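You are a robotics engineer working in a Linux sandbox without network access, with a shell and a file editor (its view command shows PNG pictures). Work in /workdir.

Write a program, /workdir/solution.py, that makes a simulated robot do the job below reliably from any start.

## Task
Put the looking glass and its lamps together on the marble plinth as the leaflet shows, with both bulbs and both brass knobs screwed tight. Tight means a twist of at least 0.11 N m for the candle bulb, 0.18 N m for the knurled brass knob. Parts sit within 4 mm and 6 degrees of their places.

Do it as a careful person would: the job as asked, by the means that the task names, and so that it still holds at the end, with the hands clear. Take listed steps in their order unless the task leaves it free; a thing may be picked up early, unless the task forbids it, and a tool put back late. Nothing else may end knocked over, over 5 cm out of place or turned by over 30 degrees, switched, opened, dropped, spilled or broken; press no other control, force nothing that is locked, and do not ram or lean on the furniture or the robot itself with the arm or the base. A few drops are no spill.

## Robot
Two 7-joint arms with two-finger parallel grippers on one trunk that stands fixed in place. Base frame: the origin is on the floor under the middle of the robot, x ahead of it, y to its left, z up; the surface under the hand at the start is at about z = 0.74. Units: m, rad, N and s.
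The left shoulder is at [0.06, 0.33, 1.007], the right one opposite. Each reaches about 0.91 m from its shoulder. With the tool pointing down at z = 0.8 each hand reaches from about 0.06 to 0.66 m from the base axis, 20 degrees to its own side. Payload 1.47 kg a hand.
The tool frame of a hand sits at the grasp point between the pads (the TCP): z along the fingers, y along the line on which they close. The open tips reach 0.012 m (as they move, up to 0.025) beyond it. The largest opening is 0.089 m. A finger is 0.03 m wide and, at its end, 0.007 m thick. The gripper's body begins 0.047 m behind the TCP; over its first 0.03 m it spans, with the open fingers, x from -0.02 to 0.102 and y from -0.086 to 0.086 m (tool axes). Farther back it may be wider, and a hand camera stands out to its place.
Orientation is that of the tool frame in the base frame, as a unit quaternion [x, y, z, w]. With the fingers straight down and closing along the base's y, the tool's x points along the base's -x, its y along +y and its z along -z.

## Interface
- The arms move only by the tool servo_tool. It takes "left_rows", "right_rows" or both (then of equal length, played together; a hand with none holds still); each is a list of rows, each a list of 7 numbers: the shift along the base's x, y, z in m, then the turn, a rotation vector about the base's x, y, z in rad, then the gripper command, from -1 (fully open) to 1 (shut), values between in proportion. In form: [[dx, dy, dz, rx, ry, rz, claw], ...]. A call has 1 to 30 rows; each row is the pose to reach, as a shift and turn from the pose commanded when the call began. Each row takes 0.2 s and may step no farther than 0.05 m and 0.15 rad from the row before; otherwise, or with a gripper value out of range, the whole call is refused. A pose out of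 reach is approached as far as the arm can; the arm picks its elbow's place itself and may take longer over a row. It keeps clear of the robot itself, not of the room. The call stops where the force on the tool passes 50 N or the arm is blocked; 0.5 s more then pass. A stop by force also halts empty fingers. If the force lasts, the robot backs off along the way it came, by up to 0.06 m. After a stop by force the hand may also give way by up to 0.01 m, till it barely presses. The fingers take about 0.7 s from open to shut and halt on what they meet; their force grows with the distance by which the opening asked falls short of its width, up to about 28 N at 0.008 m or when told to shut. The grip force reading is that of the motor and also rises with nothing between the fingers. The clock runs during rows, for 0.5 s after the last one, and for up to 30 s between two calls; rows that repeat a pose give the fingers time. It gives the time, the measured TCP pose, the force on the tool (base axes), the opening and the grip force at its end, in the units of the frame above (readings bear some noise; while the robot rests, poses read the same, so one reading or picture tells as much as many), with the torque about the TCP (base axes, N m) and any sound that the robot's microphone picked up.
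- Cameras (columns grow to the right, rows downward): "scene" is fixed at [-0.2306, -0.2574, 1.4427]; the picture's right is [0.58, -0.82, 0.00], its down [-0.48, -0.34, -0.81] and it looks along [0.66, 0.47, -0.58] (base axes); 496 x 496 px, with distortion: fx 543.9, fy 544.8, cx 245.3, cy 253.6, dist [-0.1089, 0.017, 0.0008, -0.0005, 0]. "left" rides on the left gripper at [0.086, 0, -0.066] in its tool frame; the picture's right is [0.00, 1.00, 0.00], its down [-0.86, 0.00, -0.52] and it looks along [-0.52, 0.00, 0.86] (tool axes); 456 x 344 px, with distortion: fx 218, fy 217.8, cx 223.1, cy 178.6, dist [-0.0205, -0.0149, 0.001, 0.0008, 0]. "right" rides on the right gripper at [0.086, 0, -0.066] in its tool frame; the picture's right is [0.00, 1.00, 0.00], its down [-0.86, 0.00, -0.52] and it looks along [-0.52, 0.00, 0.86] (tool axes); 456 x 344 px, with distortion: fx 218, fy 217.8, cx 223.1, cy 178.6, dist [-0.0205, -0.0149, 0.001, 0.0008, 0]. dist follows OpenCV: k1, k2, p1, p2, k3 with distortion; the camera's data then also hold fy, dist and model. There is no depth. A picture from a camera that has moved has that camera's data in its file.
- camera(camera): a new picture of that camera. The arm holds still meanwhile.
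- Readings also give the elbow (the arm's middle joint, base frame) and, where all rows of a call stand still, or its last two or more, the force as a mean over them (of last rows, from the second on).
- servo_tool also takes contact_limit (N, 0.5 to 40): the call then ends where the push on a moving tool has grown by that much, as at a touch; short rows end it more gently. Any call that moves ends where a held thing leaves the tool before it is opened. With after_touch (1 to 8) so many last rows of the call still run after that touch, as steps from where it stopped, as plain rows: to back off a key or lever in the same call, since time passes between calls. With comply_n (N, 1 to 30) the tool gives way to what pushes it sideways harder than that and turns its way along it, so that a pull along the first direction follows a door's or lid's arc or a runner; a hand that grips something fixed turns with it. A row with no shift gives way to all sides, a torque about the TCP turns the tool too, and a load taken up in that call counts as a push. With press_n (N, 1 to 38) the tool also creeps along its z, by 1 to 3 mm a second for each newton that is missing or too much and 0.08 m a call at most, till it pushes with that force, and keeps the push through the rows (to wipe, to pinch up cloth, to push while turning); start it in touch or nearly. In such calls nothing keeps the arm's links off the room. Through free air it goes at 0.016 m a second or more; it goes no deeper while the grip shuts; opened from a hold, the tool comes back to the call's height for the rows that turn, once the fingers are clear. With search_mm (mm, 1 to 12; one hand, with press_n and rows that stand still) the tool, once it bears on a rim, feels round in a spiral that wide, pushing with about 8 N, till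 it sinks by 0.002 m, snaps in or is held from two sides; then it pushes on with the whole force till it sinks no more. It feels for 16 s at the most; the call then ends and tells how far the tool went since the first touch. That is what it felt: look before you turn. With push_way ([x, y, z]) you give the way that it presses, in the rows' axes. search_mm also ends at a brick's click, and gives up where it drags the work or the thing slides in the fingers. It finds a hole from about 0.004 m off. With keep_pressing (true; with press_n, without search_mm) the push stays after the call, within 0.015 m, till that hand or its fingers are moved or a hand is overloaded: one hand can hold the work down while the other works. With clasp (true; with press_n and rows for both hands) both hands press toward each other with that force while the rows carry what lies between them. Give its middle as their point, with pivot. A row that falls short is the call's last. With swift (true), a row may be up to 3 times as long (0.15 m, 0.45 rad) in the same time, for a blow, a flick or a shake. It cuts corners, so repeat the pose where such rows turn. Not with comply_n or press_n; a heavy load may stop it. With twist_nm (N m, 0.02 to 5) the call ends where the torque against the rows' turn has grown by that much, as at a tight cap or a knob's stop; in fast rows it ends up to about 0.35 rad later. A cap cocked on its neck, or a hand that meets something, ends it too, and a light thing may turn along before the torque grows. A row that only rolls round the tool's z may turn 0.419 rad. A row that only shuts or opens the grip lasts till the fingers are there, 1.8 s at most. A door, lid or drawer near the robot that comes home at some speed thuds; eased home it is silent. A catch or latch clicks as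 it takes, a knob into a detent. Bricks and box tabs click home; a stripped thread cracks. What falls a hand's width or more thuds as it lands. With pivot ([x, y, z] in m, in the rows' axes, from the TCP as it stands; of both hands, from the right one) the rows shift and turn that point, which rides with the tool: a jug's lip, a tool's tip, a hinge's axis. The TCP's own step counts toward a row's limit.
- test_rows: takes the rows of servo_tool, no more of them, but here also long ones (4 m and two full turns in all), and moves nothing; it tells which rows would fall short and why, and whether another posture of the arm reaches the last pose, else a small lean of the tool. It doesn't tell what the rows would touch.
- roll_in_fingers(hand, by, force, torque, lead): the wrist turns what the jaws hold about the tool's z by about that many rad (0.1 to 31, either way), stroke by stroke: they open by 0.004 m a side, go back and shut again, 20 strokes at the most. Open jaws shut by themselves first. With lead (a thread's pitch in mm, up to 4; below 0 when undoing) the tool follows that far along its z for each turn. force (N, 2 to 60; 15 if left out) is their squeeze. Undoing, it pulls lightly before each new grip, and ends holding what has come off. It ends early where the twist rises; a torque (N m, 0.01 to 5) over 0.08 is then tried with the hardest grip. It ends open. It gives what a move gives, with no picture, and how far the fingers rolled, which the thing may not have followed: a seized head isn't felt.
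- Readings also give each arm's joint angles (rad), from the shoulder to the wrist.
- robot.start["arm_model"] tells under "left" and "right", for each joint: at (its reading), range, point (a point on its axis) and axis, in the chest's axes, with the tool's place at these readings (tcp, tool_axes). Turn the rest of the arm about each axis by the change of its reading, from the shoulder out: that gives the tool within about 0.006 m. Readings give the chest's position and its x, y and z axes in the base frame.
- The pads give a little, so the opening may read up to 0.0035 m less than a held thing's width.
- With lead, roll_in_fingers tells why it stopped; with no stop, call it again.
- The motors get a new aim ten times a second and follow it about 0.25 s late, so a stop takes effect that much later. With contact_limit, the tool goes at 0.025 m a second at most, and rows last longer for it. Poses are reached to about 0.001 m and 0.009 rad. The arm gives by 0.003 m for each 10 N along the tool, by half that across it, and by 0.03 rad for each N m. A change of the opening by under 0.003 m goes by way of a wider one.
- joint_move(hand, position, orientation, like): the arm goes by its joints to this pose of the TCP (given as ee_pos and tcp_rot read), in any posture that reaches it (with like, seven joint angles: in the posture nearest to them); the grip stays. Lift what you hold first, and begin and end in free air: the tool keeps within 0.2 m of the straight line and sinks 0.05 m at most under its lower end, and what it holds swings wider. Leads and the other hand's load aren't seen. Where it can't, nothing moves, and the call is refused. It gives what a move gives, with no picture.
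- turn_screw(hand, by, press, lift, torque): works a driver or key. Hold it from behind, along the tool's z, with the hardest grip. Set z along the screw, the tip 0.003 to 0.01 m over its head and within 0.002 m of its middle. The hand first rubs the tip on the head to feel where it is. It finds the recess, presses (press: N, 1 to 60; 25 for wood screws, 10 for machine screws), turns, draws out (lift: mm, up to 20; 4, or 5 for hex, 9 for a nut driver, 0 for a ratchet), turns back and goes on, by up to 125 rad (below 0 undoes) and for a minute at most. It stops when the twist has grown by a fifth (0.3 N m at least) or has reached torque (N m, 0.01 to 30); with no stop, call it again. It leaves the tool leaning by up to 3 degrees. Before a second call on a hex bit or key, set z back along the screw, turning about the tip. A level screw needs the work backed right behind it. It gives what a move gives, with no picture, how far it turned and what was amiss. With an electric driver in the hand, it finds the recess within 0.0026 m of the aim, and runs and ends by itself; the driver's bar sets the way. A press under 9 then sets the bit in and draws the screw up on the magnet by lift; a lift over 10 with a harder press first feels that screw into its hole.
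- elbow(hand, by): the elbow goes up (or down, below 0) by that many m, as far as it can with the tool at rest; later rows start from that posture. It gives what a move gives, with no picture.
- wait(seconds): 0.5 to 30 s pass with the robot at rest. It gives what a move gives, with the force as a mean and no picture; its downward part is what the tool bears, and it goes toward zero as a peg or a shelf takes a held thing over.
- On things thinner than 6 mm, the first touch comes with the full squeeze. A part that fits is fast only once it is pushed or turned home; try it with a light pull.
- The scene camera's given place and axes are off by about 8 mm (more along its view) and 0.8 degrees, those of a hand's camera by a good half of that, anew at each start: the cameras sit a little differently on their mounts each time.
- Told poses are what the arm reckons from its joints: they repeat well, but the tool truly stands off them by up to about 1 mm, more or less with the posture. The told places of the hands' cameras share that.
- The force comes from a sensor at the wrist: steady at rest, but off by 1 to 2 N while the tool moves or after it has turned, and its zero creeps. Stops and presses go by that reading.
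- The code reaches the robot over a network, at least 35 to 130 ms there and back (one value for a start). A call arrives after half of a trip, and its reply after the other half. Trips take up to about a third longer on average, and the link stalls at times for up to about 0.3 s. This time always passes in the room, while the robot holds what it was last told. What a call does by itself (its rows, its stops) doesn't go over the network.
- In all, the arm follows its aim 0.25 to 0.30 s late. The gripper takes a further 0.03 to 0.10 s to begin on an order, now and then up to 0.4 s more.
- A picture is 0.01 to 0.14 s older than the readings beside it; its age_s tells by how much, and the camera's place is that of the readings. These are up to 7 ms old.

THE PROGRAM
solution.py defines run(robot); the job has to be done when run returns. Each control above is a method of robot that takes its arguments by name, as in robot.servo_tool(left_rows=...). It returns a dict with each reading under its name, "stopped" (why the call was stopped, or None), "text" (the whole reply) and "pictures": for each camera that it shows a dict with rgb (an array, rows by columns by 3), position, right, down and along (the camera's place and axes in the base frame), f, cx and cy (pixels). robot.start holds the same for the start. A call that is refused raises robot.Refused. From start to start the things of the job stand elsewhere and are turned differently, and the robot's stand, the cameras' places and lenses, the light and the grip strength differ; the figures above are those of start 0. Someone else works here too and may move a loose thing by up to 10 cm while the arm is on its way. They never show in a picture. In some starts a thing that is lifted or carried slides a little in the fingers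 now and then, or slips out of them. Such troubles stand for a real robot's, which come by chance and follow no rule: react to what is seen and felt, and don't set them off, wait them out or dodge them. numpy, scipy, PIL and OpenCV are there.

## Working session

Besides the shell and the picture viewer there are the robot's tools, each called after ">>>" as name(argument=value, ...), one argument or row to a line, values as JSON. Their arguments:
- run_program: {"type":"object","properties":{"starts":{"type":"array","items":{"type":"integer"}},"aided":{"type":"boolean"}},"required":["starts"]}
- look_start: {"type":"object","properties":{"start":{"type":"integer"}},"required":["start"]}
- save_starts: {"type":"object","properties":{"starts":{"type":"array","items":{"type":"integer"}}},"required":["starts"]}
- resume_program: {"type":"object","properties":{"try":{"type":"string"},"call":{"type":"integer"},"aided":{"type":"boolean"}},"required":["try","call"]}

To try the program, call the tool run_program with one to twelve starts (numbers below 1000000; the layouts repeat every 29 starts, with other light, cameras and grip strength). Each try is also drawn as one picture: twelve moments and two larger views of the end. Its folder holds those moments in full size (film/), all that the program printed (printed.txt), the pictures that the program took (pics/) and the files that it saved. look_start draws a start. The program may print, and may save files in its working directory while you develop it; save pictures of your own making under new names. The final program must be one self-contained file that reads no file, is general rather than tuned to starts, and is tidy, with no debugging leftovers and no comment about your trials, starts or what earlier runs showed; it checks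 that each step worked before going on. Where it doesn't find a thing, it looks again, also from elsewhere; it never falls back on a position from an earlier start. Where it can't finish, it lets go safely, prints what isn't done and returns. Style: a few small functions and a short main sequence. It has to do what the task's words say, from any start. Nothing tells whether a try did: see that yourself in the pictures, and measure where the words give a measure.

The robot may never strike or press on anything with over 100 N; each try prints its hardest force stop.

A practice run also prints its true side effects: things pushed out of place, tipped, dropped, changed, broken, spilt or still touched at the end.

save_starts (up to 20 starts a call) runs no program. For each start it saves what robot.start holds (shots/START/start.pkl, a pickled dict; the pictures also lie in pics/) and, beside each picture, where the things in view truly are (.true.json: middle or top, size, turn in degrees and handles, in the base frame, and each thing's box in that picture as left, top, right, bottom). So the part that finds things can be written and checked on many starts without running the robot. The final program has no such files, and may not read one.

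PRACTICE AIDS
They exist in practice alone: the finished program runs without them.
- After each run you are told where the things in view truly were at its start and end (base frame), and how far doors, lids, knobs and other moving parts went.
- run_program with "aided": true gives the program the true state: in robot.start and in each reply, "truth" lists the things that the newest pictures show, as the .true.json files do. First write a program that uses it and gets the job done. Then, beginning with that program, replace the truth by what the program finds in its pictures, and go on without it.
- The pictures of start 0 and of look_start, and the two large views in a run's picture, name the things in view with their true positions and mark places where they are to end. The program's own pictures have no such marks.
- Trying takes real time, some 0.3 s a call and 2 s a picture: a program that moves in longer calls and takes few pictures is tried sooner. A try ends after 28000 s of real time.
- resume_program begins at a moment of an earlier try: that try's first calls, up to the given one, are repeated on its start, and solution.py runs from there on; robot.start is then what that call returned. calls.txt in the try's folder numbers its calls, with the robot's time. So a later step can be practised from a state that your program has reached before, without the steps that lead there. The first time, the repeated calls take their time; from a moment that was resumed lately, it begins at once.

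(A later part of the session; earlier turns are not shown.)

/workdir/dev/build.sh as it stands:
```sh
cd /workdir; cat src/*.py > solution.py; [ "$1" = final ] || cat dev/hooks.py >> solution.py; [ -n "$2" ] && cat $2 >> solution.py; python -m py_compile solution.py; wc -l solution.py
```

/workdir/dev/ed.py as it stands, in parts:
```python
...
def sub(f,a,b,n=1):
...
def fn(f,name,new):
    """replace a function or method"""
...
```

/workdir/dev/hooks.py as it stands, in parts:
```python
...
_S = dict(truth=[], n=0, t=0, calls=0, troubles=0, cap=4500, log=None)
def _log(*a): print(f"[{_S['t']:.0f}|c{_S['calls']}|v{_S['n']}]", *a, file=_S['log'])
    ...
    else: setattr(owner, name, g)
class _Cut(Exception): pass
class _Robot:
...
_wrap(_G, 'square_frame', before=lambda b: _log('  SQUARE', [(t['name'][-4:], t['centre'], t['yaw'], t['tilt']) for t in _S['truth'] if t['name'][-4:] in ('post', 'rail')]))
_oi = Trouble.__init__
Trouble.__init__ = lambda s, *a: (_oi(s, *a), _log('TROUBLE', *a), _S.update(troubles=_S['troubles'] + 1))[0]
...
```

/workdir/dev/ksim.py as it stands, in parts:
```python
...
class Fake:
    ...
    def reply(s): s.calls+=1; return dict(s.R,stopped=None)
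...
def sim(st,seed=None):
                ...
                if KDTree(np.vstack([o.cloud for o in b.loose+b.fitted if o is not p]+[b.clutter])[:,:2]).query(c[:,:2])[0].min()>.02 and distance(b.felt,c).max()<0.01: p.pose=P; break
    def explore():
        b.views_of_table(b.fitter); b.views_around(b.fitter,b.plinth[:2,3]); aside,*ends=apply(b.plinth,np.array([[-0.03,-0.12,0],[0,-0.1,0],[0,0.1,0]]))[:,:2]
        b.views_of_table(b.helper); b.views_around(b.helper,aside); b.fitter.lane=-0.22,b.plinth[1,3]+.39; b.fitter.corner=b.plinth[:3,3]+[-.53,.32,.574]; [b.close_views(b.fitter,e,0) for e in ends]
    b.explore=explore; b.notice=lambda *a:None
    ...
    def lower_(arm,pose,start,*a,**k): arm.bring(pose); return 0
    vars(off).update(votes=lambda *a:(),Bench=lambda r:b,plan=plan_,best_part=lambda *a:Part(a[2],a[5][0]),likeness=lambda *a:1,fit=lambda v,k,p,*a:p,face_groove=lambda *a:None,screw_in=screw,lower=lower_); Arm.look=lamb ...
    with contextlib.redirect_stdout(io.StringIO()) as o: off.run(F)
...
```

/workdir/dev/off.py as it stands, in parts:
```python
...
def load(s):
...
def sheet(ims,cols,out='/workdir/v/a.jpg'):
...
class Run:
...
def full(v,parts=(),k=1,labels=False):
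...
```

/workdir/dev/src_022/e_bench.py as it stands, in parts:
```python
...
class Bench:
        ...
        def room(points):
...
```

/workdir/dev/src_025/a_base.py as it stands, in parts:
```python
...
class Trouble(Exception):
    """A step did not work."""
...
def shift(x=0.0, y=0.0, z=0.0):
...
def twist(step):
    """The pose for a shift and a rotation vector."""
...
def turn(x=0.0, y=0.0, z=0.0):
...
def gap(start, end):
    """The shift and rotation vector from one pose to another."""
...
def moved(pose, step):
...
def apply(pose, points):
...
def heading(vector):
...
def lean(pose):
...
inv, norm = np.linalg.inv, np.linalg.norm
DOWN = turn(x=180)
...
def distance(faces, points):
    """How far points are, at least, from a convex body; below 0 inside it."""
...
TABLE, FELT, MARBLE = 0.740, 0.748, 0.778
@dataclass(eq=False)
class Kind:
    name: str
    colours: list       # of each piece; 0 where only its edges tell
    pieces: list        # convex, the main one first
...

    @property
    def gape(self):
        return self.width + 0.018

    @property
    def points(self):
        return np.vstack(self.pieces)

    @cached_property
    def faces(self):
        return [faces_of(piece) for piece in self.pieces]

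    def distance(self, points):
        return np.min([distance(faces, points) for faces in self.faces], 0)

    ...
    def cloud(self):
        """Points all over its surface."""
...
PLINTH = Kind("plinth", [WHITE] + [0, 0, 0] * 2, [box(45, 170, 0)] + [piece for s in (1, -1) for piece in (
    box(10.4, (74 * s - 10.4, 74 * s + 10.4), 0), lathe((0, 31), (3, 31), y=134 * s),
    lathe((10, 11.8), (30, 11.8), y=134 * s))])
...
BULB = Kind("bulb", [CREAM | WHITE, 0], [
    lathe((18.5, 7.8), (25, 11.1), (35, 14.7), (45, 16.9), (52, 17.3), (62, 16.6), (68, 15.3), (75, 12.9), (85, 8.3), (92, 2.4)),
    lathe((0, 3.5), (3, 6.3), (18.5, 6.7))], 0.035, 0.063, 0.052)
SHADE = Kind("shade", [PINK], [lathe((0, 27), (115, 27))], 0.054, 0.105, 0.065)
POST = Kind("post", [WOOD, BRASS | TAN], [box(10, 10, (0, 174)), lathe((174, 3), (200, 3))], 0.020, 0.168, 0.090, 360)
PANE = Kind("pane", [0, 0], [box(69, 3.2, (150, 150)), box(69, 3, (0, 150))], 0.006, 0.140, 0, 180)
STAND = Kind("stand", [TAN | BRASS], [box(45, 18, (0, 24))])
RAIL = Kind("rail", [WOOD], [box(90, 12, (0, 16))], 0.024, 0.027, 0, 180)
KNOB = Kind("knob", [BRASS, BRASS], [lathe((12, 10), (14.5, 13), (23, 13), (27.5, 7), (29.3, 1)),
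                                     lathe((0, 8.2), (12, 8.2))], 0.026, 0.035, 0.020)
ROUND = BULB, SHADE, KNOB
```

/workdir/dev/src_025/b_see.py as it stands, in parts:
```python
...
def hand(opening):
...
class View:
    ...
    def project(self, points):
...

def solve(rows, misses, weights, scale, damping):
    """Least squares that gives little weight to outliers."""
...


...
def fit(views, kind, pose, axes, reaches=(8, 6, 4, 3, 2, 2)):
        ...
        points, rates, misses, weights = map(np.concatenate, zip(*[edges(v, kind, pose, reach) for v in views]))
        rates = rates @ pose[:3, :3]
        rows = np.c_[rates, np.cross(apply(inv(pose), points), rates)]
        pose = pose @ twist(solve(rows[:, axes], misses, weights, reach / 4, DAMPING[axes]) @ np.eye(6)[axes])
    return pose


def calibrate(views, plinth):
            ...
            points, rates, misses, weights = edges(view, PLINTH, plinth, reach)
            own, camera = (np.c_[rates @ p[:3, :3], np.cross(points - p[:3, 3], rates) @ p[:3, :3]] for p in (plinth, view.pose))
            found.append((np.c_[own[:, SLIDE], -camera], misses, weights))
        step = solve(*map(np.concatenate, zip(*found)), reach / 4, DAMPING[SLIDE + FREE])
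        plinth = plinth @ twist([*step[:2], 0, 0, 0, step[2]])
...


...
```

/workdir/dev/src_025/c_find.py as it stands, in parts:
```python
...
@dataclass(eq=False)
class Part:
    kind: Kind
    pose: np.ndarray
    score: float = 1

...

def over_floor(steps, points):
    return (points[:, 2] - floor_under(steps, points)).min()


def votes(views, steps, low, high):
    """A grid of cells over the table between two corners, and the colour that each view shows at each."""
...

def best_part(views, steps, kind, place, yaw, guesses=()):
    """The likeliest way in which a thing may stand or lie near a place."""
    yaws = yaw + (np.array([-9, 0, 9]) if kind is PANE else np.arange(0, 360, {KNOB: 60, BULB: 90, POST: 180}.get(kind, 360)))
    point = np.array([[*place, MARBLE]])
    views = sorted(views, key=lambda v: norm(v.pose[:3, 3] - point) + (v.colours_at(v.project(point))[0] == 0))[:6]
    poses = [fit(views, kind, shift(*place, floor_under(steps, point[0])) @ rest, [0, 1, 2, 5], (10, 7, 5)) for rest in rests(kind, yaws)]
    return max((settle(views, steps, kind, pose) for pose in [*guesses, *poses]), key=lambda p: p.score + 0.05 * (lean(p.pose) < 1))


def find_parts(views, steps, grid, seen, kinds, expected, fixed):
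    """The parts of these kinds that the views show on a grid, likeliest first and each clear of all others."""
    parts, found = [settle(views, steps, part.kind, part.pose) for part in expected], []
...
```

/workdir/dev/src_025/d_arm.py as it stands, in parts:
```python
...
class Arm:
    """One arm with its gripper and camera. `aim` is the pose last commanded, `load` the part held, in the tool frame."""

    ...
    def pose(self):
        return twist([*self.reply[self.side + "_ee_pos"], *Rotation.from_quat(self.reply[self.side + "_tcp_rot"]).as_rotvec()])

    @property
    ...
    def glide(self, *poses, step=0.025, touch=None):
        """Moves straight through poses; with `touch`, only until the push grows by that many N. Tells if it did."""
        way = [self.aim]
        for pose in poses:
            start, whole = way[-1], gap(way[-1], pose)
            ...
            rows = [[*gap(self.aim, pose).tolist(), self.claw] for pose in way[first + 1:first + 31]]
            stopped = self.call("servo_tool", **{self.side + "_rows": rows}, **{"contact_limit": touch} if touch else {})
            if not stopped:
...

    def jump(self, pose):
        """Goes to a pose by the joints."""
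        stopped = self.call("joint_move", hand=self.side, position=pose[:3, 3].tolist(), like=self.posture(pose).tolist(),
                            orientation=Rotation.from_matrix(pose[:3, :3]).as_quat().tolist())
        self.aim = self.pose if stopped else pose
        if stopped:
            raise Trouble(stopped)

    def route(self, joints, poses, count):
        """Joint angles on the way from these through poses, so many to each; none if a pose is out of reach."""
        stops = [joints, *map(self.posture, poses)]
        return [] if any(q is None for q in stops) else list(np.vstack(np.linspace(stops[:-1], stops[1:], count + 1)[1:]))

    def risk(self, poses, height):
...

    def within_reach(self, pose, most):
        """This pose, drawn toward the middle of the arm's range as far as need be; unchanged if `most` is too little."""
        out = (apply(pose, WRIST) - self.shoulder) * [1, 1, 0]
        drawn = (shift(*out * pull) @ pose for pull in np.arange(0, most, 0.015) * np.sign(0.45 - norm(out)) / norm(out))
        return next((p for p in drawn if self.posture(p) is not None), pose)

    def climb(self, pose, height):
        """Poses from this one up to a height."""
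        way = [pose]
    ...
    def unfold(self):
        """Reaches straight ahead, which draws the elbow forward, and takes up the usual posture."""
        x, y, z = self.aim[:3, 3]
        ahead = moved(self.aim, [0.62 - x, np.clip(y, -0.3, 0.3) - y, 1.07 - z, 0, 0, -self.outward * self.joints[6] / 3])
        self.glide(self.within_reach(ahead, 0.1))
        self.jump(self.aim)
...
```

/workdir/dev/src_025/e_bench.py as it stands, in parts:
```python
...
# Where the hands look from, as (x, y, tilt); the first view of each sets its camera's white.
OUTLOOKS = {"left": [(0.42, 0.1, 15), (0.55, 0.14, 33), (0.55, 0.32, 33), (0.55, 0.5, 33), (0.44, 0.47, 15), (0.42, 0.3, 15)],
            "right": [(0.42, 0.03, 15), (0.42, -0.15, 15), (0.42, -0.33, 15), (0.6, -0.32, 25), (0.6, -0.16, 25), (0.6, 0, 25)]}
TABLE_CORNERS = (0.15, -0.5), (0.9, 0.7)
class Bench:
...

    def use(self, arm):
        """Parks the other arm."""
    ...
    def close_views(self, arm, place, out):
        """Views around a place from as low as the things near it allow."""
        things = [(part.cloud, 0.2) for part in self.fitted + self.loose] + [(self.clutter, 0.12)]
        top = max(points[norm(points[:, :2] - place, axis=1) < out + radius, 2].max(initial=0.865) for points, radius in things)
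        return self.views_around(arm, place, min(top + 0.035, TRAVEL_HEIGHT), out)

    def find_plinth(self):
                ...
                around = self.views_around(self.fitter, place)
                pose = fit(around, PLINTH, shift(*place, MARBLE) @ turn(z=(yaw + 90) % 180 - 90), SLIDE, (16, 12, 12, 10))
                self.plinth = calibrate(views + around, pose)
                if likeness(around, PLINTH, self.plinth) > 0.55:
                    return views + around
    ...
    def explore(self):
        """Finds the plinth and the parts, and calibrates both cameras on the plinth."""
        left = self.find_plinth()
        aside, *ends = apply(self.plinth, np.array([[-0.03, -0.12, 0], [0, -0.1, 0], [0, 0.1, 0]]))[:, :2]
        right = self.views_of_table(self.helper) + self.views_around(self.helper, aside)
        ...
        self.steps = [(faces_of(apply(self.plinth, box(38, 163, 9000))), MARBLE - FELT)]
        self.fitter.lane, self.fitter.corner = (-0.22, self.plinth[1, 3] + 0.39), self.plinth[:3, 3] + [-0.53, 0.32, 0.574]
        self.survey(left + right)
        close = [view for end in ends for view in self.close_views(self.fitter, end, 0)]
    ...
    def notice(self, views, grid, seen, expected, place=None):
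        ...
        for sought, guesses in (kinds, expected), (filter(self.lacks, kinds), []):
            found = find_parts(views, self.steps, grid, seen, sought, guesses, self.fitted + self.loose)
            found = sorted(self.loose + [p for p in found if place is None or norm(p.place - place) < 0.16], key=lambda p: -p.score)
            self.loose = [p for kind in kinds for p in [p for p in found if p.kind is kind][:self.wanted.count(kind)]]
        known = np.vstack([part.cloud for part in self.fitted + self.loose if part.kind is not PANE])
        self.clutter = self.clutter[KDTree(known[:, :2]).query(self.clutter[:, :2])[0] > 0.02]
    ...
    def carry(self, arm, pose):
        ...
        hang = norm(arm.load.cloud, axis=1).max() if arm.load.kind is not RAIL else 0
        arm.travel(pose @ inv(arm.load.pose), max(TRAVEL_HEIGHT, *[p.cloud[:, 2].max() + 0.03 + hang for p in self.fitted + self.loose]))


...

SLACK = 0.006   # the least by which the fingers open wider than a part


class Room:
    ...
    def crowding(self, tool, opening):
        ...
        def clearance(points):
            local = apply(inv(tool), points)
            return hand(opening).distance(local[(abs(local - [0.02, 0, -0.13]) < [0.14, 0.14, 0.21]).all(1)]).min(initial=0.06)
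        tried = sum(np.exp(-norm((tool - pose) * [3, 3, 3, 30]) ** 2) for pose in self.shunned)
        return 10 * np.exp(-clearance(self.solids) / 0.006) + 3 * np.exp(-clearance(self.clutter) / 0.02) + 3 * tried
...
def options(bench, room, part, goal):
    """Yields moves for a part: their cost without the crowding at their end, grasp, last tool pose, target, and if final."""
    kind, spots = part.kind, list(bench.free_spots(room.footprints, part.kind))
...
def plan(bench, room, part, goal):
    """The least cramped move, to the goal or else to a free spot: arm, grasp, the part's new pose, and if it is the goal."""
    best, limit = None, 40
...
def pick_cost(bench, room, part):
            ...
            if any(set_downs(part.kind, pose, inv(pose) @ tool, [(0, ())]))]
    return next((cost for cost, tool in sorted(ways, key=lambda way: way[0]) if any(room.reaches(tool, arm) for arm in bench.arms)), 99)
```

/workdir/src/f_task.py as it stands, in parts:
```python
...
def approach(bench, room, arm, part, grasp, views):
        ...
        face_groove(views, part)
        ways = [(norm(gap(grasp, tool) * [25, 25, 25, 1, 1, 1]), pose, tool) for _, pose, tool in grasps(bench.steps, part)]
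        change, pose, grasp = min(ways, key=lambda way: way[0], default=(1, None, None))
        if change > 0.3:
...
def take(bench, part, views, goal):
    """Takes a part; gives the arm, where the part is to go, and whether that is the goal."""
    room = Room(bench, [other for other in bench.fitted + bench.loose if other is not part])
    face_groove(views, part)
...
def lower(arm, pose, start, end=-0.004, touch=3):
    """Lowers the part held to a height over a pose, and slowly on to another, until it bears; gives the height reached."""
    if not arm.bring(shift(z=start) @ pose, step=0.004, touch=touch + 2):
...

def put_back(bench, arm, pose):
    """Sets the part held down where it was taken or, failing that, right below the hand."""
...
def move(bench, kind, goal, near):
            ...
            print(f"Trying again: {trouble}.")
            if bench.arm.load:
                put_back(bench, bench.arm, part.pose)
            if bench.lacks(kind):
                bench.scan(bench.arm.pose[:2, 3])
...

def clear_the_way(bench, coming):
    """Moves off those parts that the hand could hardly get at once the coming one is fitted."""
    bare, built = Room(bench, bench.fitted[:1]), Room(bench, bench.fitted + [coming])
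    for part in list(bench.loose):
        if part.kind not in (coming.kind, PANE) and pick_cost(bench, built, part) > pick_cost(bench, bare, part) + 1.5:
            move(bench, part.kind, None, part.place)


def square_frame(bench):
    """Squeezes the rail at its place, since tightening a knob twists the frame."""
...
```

```bash
cd /workdir/dev && python - <<'E'
from ed import *
sub('a','(62, 16.6), (68, 15.3), (75, 12.9), (85, 8.3), (92, 2.4)),','(62, 16.6), (68, 15.3), (75, 12.9),\n          (85, 8.3), (92, 2.4)),')
sub('a','class Kind:\n','class Kind:\n    """The shape and looks of a kind of thing, and how it is held."""\n')
sub('b','''            own, camera = (np.c_[rates @ p[:3, :3], np.cross(points - p[:3, 3], rates) @ p[:3, :3]] for p in (plinth, view.pose))
            found.append((np.c_[own[:, SLIDE], -camera], misses, weights))
''','''            rows = np.c_[pixel_rates(plinth, points, rates)[:, SLIDE], -pixel_rates(view.pose, points, rates)]
            found.append((rows, misses, weights))
''')
sub('b','''        rates = rates @ pose[:3, :3]
        rows = np.c_[rates, np.cross(apply(inv(pose), points), rates)]
        pose = pose @ twist(solve(rows[:, axes], misses''','''        rows = pixel_rates(pose, points, rates)[:, axes]
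        pose = pose @ twist(solve(rows, misses''')
sub('b','''def solve(rows''','''def pixel_rates(pose, points, rates):
    """How fast outline points cross their edges as a pose moves along its own six axes."""
    return np.c_[rates @ pose[:3, :3], np.cross(points - pose[:3, 3], rates) @ pose[:3, :3]]


def solve(rows''')
sub('c','class Part:\n','class Part:\n    """A thing at a pose, and how well the views bear that out."""\n')
sub('c','''def over_floor(steps, points):
    return (points[:, 2] - floor_under(steps, points)).min()


''','')
fn('c','blobs','''
def stencil(kind, rest):
    """Weights for the cells around a resting thing: above 0 on its footprint, below 0 on a ring round it."""
    inside = np.zeros((71, 71))
    for piece in kind.main_pieces:
        cv2.fillConvexPoly(inside, cv2.convexHull((apply(rest, piece)[:, :2] / CELL + 35.5).astype(np.int32)), 1)
    around = cv2.dilate(inside, np.ones((7, 7))) - cv2.dilate(inside, np.ones((3, 3)))
    return (inside / inside.sum() - around / around.sum()).T


def blobs(grid, seen, kind, vacant=1):
    """Yields, best first, the places and yaws at which a patch of the thing's colour has its footprint."""
    best, yaws = np.zeros((2, *grid.shape[:2]))
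    own = ndimage.white_tophat(share(seen, kind.colours[0]), (14, 14, 1)) * vacant
    for yaw in range(0, 180, 9):
        for rest in rests(kind, [yaw]):
            heights = apply(rest, kind.pieces[0])[:, 2]
            levels = abs(LEVELS - heights.mean()) < 0.005 + np.ptp(heights) / 4
            match = cv2.filter2D(own[..., levels].mean(2), -1, stencil(kind, rest))
            yaws[match > best] = yaw
            best = np.maximum(best, match)
    while best.max() > 0.2:
        at = np.unravel_index(best.argmax(), best.shape)
        yield grid[at][0, :2], yaws[at]
        best[norm(grid[..., 0, :2] - grid[at][0, :2], axis=2) < 0.035] = 0
''')
sub('a','''    @cached_property
    def middle(self):
        """The middle of what has the main colour."""
        points = np.vstack(self.pieces[:self.colours.count(self.colours[0])])
''','''    @property
    def main_pieces(self):
        """Those that have the main colour."""
        return self.pieces[:self.colours.count(self.colours[0])]

    @cached_property
    def middle(self):
        points = np.vstack(self.main_pieces)
''')
fn('c','settle','''
def rated(views, steps, kind, pose):
    """A part at a pose; its score is its likeness, less where it would float or sink."""
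    points = apply(pose, kind.points)
    over_floor = (points[:, 2] - floor_under(steps, points)).min()
    return Part(kind, pose, likeness(views, kind, pose) / (1 + (over_floor / 0.012) ** 2))


def settle(views, steps, kind, pose):
    """Fits a part both freely and flat on the floor; flat wins unless it looks clearly less like the views."""
    free = rated(views, steps, kind, fit(views, kind, pose, FREE, (6, 4, 3, 2)))
    middle, up = apply(free.pose, kind.middle), abs(free.pose[2, :3]).argmax()
    if up != 2 and kind in ROUND:
        return free
    righting = Rotation.align_vectors([0, 0, free.pose[2, up]], free.pose[:3, up])[0]
    flat = twist([0, 0, 0, *righting.as_rotvec()]) @ free.pose
    floor = min((TABLE, FELT, MARBLE), key=lambda z: abs(floor_under(steps, middle) - z))
    flat = shift(*(middle - apply(flat, kind.middle))[:2], floor - apply(flat, kind.points)[:, 2].min()) @ flat
    flat = rated(views, steps, kind, fit(views, kind, flat, [(up + 1) % 3, (up + 2) % 3, up + 3], (5, 3, 2, 2)))
    return flat if flat.score > 0.8 * free.score else free
''')
fn('c','best_part','''
def best_part(views, steps, kind, place, yaw, guesses=()):
    """The likeliest way in which a thing may stand or lie near a place."""
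    turns = {PANE: (-9, 0, 9), KNOB: range(0, 360, 60), BULB: range(0, 360, 90), POST: (0, 180)}.get(kind, [0])
    point = np.array([[*place, MARBLE]])
    views = sorted(views, key=lambda v: norm(v.pose[:3, 3] - point) + (v.colours_at(v.project(point))[0] == 0))[:6]
    spot = shift(*place, floor_under(steps, point[0]))
    poses = [fit(views, kind, spot @ rest, [0, 1, 2, 5], (10, 7, 5)) for rest in rests(kind, yaw + np.array(turns))]
    parts = [settle(views, steps, kind, pose) for pose in [*guesses, *poses]]
    return max(parts, key=lambda part: part.score + 0.05 * (lean(part.pose) < 1))
''')
fn('c','find_parts','''
def find_parts(views, steps, grid, seen, kinds, expected, known):
    """The parts of these kinds that the views show on a grid, likeliest first and each clear of all others."""
    parts, found = [settle(views, steps, part.kind, part.pose) for part in expected], []
    taken = np.vstack([p.cloud[p.cloud[:, 2] > MARBLE + 0.002] if p.kind is PLINTH else p.cloud for p in known])
    vacant = KDTree(taken[:, :2]).query(grid[:, :, :1, :2], distance_upper_bound=CELL)[0] > CELL
    for kind in kinds:
        seeds = itertools.islice(blobs(grid, seen, STAND if kind is PANE else kind, vacant), 8)
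        parts += [best_part(views, steps, kind, *seed) for seed in seeds]
    for part in sorted(parts, key=lambda p: -p.score * (2 if p.kind is POST else 1)):
        middle = apply(part.pose, part.kind.middle)
        if part.score > 0.3 and all(p.kind.distance(apply(inv(p.pose), middle)) > 0.006 for p in known + found):
            found.append(part)
    return found
''')
sub('d','"""One arm with its gripper and camera. `aim` is the pose last commanded, `load` the part held, in the tool frame."""','"""An arm with its gripper and camera. `aim` is the pose last commanded, `load` the part held (tool frame)."""')
sub('d','''        return twist([*self.reply[self.side + "_ee_pos"], *Rotation.from_quat(self.reply[self.side + "_tcp_rot"]).as_rotvec()])
''','''        rotation = Rotation.from_quat(self.reply[self.side + "_tcp_rot"])
        return twist([*self.reply[self.side + "_ee_pos"], *rotation.as_rotvec()])
''')
sub('d','''        way = [self.aim]
        for pose in poses:''','''        way, limit = [self.aim], {"contact_limit": touch} if touch else {}
        for pose in poses:''')
sub('d',', **{"contact_limit": touch} if touch else {})',', **limit)')
fn('d','jump','''
    def jump(self, pose):
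        """Goes to a pose by the joints."""
        joints, orientation = self.posture(pose), Rotation.from_matrix(pose[:3, :3]).as_quat()
        if joints is None:
            raise Trouble("a pose is out of reach")
        stopped = self.call("joint_move", hand=self.side, position=pose[:3, 3].tolist(),
                            orientation=orientation.tolist(), like=joints.tolist())
        self.aim = self.pose if stopped else pose
        if stopped:
            raise Trouble(stopped)
''')
sub('d','''        return [] if any(q is None for q in stops) else list(np.vstack(np.linspace(stops[:-1], stops[1:], count + 1)[1:]))
''','''        if any(stop is None for stop in stops):
            return []
        return list(np.vstack(np.linspace(stops[:-1], stops[1:], count + 1)[1:]))
''')
fn('d','within_reach','''
    def within_reach(self, pose, most):
        """This pose, drawn toward the middle of the arm's range as need be; unchanged if `most` is too little."""
        out = (apply(pose, WRIST) - self.shoulder) * [1, 1, 0]
        direction = np.sign(0.45 - norm(out)) * out / norm(out)
        drawn = (shift(*direction * pull) @ pose for pull in np.arange(0, most, 0.015))
        return next((p for p in drawn if self.posture(p) is not None), pose)
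''')
fn('d','reaches','''
    def in_lane(self, pose):
        """Whether the wrist is clear of the trunk, the other arm and the wall."""
        ahead, aside, _ = apply(pose, WRIST) * [1, self.outward, 1]
        inner, outer = self.lane[0], self.lane[1] + np.clip(ahead - 0.42, 0, 0.08)
        return ahead > 0.19 and inner < aside < outer and pose[1, 3] * self.outward > inner - 0.05

    def reaches(self, pose, obstacles):
        """Whether the hand can come straight down to a pose and back off again, the forearm clear of obstacles."""
        joints = self.posture(pose) if self.in_lane(pose) else None
        if joints is None:
            return False
        forearm = np.linspace(*self.forward(joints)[2][[5, 3]], 9)
        if forearm[0, 2] < TABLE + 0.09 or obstacles.query(forearm)[0].min() < 0.075:
            return False
        above, behind = self.climb(shift(z=0.06) @ pose, 1.11), self.climb(pose @ shift(z=-0.04), TRAVEL_HEIGHT)
        way = self.route(joints, above + behind[::-1], 2)
        return bool(way) and all(self.elbow_room(q) > 0.03 and abs(q[5]) > 0.12 and abs(q[6]) < 2.7 for q in way)
''')
sub('d','''        x, y, z = self.aim[:3, 3]
        ahead = moved(self.aim, [0.62 - x, np.clip(y, -0.3, 0.3) - y, 1.07 - z, 0, 0, -self.outward * self.joints[6] / 3])
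''','''        (x, y, z), unwind = self.aim[:3, 3], -self.outward * self.joints[6] / 3
        ahead = moved(self.aim, [0.62 - x, np.clip(y, -0.3, 0.3) - y, 1.07 - z, 0, 0, unwind])
''')
sub('e','''OUTLOOKS = {"left": [(0.42''','''OUTLOOKS = {
    "left": [(0.42''')
sub('e','''            "right": [(0.42, 0.03, 15), (0.42, -0.15, 15), (0.42, -0.33, 15), (0.6, -0.32, 25), (0.6, -0.16, 25), (0.6, 0, 25)]}''','''    "right": [(0.42, 0.03, 15), (0.42, -0.15, 15), (0.42, -0.33, 15), (0.6, -0.32, 25), (0.6, -0.16, 25), (0.6, 0, 25)],
}''')
sub('e','''        things = [(part.cloud, 0.2) for part in self.fitted + self.loose] + [(self.clutter, 0.12)]
        top = max(points[norm(points[:, :2] - place, axis=1) < out + radius, 2].max(initial=0.865) for points, radius in things)
        return self.views_around(arm, place, min(top + 0.035, TRAVEL_HEIGHT), out)
''','''        things = [(part.cloud, 0.2) for part in self.parts] + [(self.clutter, 0.12)]
        near = np.vstack([points[norm(points[:, :2] - place, axis=1) < out + radius] for points, radius in things])
        return self.views_around(arm, place, np.clip(near[:, 2].max(initial=0) + 0.035, 0.9, TRAVEL_HEIGHT), out)
''')
sub('e','''    def use(self, arm):''','''    @property
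    def parts(self):
        return self.fitted + self.loose

    def use(self, arm):''')
sub('e','''                pose = fit(around, PLINTH, shift(*place, MARBLE) @ turn(z=(yaw + 90) % 180 - 90), SLIDE, (16, 12, 12, 10))
                self.plinth = calibrate(views + around, pose)
''','''                guess = shift(*place, MARBLE) @ turn(z=(yaw + 90) % 180 - 90)
                self.plinth = calibrate(views + around, fit(around, PLINTH, guess, SLIDE, (16, 12, 12, 10)))
''')
sub('e','''        self.fitter.lane, self.fitter.corner = (-0.22, self.plinth[1, 3] + 0.39), self.plinth[:3, 3] + [-0.53, 0.32, 0.574]
''','''        self.fitter.lane = self.fitter.lane[0], self.plinth[1, 3] + 0.39
        self.fitter.corner = self.plinth[:3, 3] + [-0.53, 0.32, 0.574]
''')
sub('e','''guesses, self.fitted + self.loose)
            found = sorted(self.loose + [p for p in found if place is None or norm(p.place - place) < 0.16], key=lambda p: -p.score)
''','''guesses, self.parts)
            found = self.loose + [p for p in found if place is None or norm(p.place - place) < 0.16]
            found.sort(key=lambda p: -p.score)
''')
sub('e','for part in self.fitted + self.loose if part.kind is not PANE','for part in self.parts if part.kind is not PANE')
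sub('e','''        arm.travel(pose @ inv(arm.load.pose), max(TRAVEL_HEIGHT, *[p.cloud[:, 2].max() + 0.03 + hang for p in self.fitted + self.loose]))
''','''        top = max(part.cloud[:, 2].max() for part in self.parts)
        arm.travel(pose @ inv(arm.load.pose), max(TRAVEL_HEIGHT, top + 0.03 + hang))
''')
sub('e','''            return hand(opening).distance(local[(abs(local - [0.02, 0, -0.13]) < [0.14, 0.14, 0.21]).all(1)]).min(initial=0.06)
''','''            near = (abs(local - [0.02, 0, -0.13]) < [0.14, 0.14, 0.21]).all(1)
            return hand(opening).distance(local[near]).min(initial=0.06)
''')
fn('e','grasps','''
def tool_at(steps, kind, pads):
    """The tool's pose for the middle of its pads, raised where the fingers would touch the floor."""
    tool = pads @ DOWN @ shift(z=-0.012)
    lowest = apply(tool, hand(kind.width).points)[:, 2].min()
    return shift(z=max(0, floor_under(steps, pads[:3, 3]) + 0.002 - lowest)) @ tool


def top_grasps(steps, kind, pose):
    yaws = range(0, 360, 90 if kind is POST else kind.symmetry)
    for yaw, tilt, along in itertools.product(yaws, (0, -25, 25), OFF_CENTRE if kind is RAIL else [0]):
        turned = (shift(*pose[:3, 3]) if kind in ROUND else pose) @ turn(z=yaw)
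        tool = tool_at(steps, kind, turned @ shift(along, 0, kind.hold - 0.012) @ turn(y=tilt))
        yield abs(tilt) / 25 + 15 * abs(along), pose if kind is POST else turned, tool


def side_grasps(steps, kind, pose):
    yaws, slope = (range(0, 360, 30), 180) if lean(pose) > 160 else ([heading(pose[:, 2])], lean(pose))
    tilts, offsets = range(-30, 31, 15), OFF_CENTRE if kind is POST else [0]
    for yaw, tilt, side, along in itertools.product(yaws, tilts, (0, 180), offsets):
        waist = shift(*apply(pose, np.array([0, 0, kind.waist + along]))) @ turn(z=yaw)
        tool = tool_at(steps, kind, waist @ turn(y=tilt) @ turn(z=side))
        yield 0.1 + 15 * abs(along), waist @ turn(y=slope) @ shift(z=-kind.waist - along), tool


def grasps(steps, part):
    """Yields ways to take a part, as (cost, its pose, the tool's pose). Only those of no cost do for fitting it."""
    kind = part.kind
    upturned = part.pose @ shift(z=2 * kind.middle[2]) @ DOWN
    for pose in [part.pose, upturned] if kind in (SHADE, RAIL) else [part.pose]:
        if lean(pose) < (40 if kind is RAIL else 12):
            yield from top_grasps(steps, kind, pose)
        elif kind.waist:
            yield from side_grasps(steps, kind, pose)
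''')
sub('e','''SLACK = 0.006   # the least by which the fingers open wider than a part
''','''SLACK = 0.006                               # the least by which the fingers open wider than a part
OFF_CENTRE = 0, -0.03, 0.03, -0.06, 0.06    # where a long part may be taken
''')
sub('e','"""Yields moves for a part: their cost without the crowding at their end, grasp, last tool pose, target, and if final."""','"""Yields moves for a part: cost (but for crowding at the end), grasp, last tool pose, target, and if final."""')
sub('e','''"""The least cramped move, to the goal or else to a free spot: arm, grasp, the part's new pose, and if it is the goal."""''','"""The least cramped move, to the goal or else to a free spot: arm, grasp, target, and if that is the goal."""')
sub('e','''    return next((cost for cost, tool in sorted(ways, key=lambda way: way[0]) if any(room.reaches(tool, arm) for arm in bench.arms)), 99)''','''    ways.sort(key=lambda way: way[0])
    return next((cost for cost, tool in ways if any(room.reaches(tool, arm) for arm in bench.arms)), 99)''')
sub('f','''        ways = [(norm(gap(grasp, tool) * [25, 25, 25, 1, 1, 1]), pose, tool) for _, pose, tool in grasps(bench.steps, part)]''','''        ways = [(norm(gap(grasp, tool) * [25, 25, 25, 1, 1, 1]), pose, tool)
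                for _, pose, tool in grasps(bench.steps, part)]''')
sub('f','"""Lowers the part held to a height over a pose, and slowly on to another, until it bears; gives the height reached."""','"""Lowers the part held to a height over a pose, then slowly to another, till it bears; gives its height."""')
sub('f','for other in bench.fitted + bench.loose if','for other in bench.parts if')
fn('f','put_back','''
def unload(arm):
    """Lowers whatever the hand still holds till it bears, and lets it go."""
    if arm.load:
        arm.glide(shift(z=TABLE - arm.aim[2, 3]) @ arm.aim, step=0.003, touch=4)
        arm.let_go()


def put_back(bench, pose):
    """Sets the part held, if any, down where it was taken or, failing that, right below the hand."""
    if bench.arm.load:
        with suppress(Trouble):
            set_down(bench, bench.arm, pose)
    with suppress(Trouble):
        unload(bench.arm)
''')
sub('f','''            if bench.arm.load:
                put_back(bench, bench.arm, part.pose)
''','''            put_back(bench, part.pose)
            if bench.arm.load:
                raise
''')
fn('f','clear_the_way','''
def clear_the_way(bench, coming):
    """Moves off those parts that the hand could hardly get at once the coming one is fitted."""
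    bare, built = Room(bench, bench.fitted[:1]), Room(bench, bench.fitted + [coming])
    for part in [p for p in bench.loose if p.kind not in (coming.kind, PANE)]:
        if pick_cost(bench, built, part) > pick_cost(bench, bare, part) + 1.5:
            with suppress(Trouble):
                move(bench, part.kind, None, part.place)
''')
fn('f','run','''
def assemble(bench):
    bench.explore()
    for kind, along, height in STEPS:
        goal = bench.plinth @ shift(0, along, height) @ turn(z=90 - 90 * np.sign(along))
        clear_the_way(bench, Part(kind, goal))
        move(bench, kind, goal, goal[:2, 3])
        if kind is KNOB:
            square_frame(bench)


def withdraw(bench):
    """Lets go of what is still held and takes both hands clear."""
    for arm, step in itertools.product(bench.arms, (unload, Arm.park)):
        with suppress(Trouble):
            step(arm)


def run(robot):
    bench = Bench(robot)
    try:
        assemble(bench)
    except Exception as error:
        bench.faults += [str(error)] + [f"a {kind.name} is not fitted" for kind in bench.wanted]
    withdraw(bench)
    print(f"Not done: {'; '.join(bench.faults)}." if bench.faults else "The looking glass is put together.")
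''')
sub('e','''        left = self.find_plinth()
''','''        for arm in self.arms:
            arm.unfold()
        left = self.find_plinth()
''')
E
sed -i 's/^class _Cut(Exception)/class _Cut(BaseException)/' hooks.py
python - <<'E'
s=open('/workdir/dev/hooks.py').read()
s=s.replace("_oi = Trouble.__init__","""def assemble(b, _f=assemble):
    _S['bench'] = b
    try: _f(b)
    except Exception: _log('Error', _tb.format_exc()); raise
_oi = Trouble.__init__""")
open('/workdir/dev/hooks.py','w').write(s)
E
cd ..; awk 'length>120{print FILENAME":"FNR": "$0}' src/*.py; cd dev; export OMP_NUM_THREADS=1; (python ksim.py "[25,6,26,28]" | cut -c1-200 & python treg.py 25 73 60 | cut -c1-150; wait)
```

```text
73 62 BAD knob [ 0.358 -0.234] s 0.50 e 3.2 lean 51/0
73 n 35 median 0.7 2.8s each
60 108 LOST post [0.4  0.46] 0.52 0.0
60 n 35 median 0.8 3.0s each
25 calls 407 rail 33 shR poL poL knR(4) knL
6 calls 465 rail 89 buR(3) shL poL poL raR knL(5) knL knLt
26 calls 397 rail 51 shR poL cknL poL raR knL(3).Traceback (most recent call last):
  File "/workdir/dev/ksim.py", line 58, in <module>
    for st in eval(sys.argv[1]): sim(st,int(sys.argv[2])+st if len(sys.argv)>2 else None)
                                 ~~~^^^^^^^^^^^^^^^^^^^^^^^^^^^^^^^^^^^^^^^^^^^^^^^^^^^^^
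  File "/workdir/dev/ksim.py", line 53, in sim
    print(st,f'calls {F.calls} rail {F.worst["rail"][0]*1000:.0f}',*[x for x in F.out if len(x)!=4 or x[-1]!='.'],*[l for l in o.getvalue().split('\n') if l and 'together' not in l][:3])
                                     ~~~~~~~^^^^^^^^
KeyError: 'rail'
```

```bash
cd /workdir/dev; export OMP_NUM_THREADS=1; sed -i 's/F.worst\["rail"\]\[0\]/F.worst.get("rail",[0])[0]/' ksim.py; python ksim.py "[28]" | cut -c1-200; cat > t8.py <<'E'
from off import *
R=Run(25,60); b=R.bench(108,2); V=R[104:108]; c=np.array([.4,.46]); p=min(b.loose,key=lambda p:norm(p.place-c)); grid,seen=votes(V,b.steps,c-.22,c+.22)
for pl,yaw in itertools.islice(blobs(grid,seen,POST),8): q=best_part(V,b.steps,POST,pl,yaw); print(pl,yaw,q.place,lean(q.pose),q.score)
sheet([full(v,[p]) for v in V[:3]]+[full(v,[p],labels=True) for v in V[:3]],3)
E
python t8.py
```

```text
28 calls 2 rail 0 Not done: a pose is out of reach; a bulb is not fitted; a bulb is not fitted; a shade is not fitted; a shade is not fitted; a post is not fitted; a post is not fitted; a pane is not 
[0.402 0.462] 36.0 [0.401 0.46 ] 2.091309789151873e-06 0.2896201837054279
```

View /workdir/v/a.jpg

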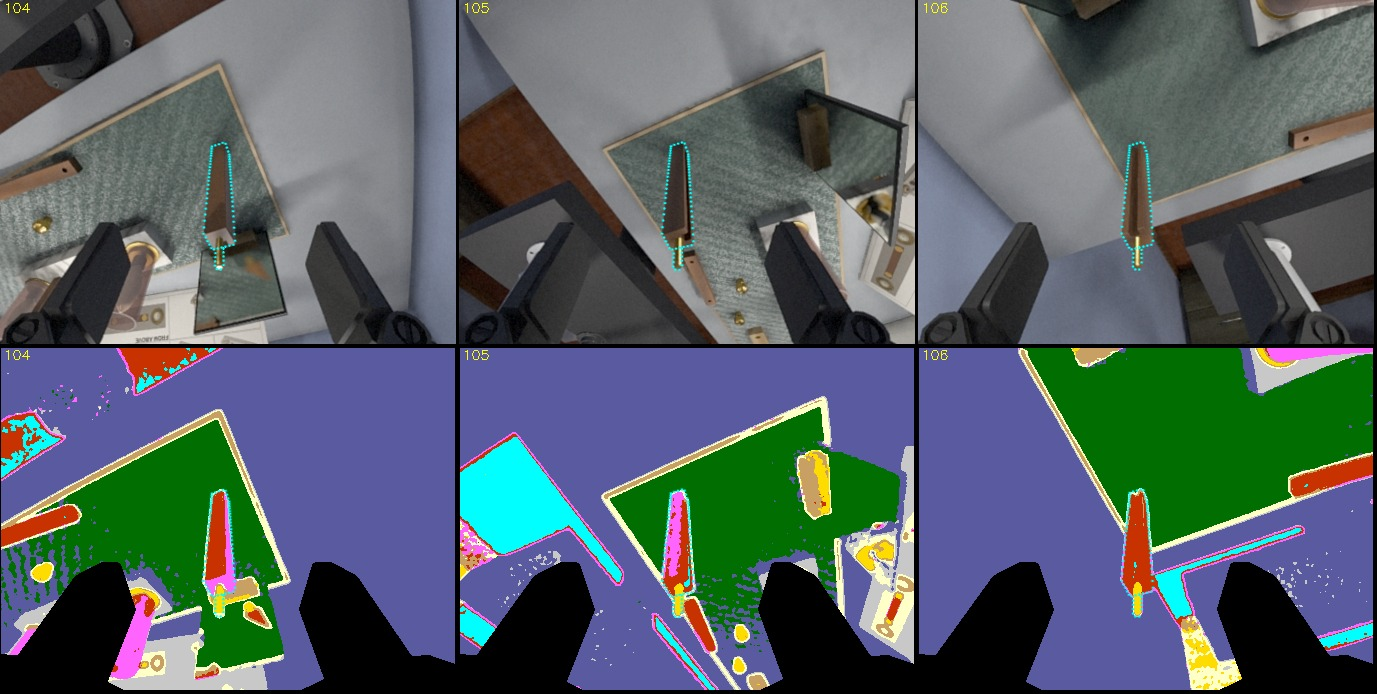

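```bash
cd /workdir/dev; export OMP_NUM_THREADS=1; python - <<'E'
from ed import *
sub('c','POST: (0, 180)}','POST: (0, 45, 180)}')
s=open('ksim.py').read().replace("    def explore():\n","    def explore():\n        [a.unfold() for a in b.arms]\n"); open('ksim.py','w').write(s)
E
cat > probe.py <<'E'
def assemble(b, _f=assemble):
    _f(b); arm = b.fitter
    for part in [p for p in b.fitted if p.kind is KNOB][:1]:
        g = shift(*part.pose[:3, 3]) @ shift(z=KNOB.hold) @ turn(z=90) @ DOWN
        arm.grip(KNOB.gape); arm.travel(shift(z=0.04) @ g); arm.glide(g, step=0.004, touch=5)
        def tr(): arm.look(); return [(t['name'][-4:], t['yaw']) for t in _S['truth'] if t['name'][-4:] in ('post', 'knob') and norm(t['centre'][:2] - part.place) < .01]
        before = tr(); m0 = arm.reply['left_moment'][2]; arm.grip(0); M = []
        for k in range(1, 25):
            arm.glide(g @ turn(z=k)); M.append(round(arm.reply['left_moment'][2] - m0, 3))
            if abs(M[-1]) > 0.2: break
        arm.glide(g); arm.grip(KNOB.gape); _log('PROBE', M, before, tr()); arm.glide(shift(z=0.05) @ g)
E
python ksim.py "[28]" | cut -c1-200; cd ..; sh dev/build.sh dev dev/probe.py; cp -r src dev/src_026
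```

```text
28 calls 398 rail 31 buR cknL shR poL poL
1290 solution.py
```

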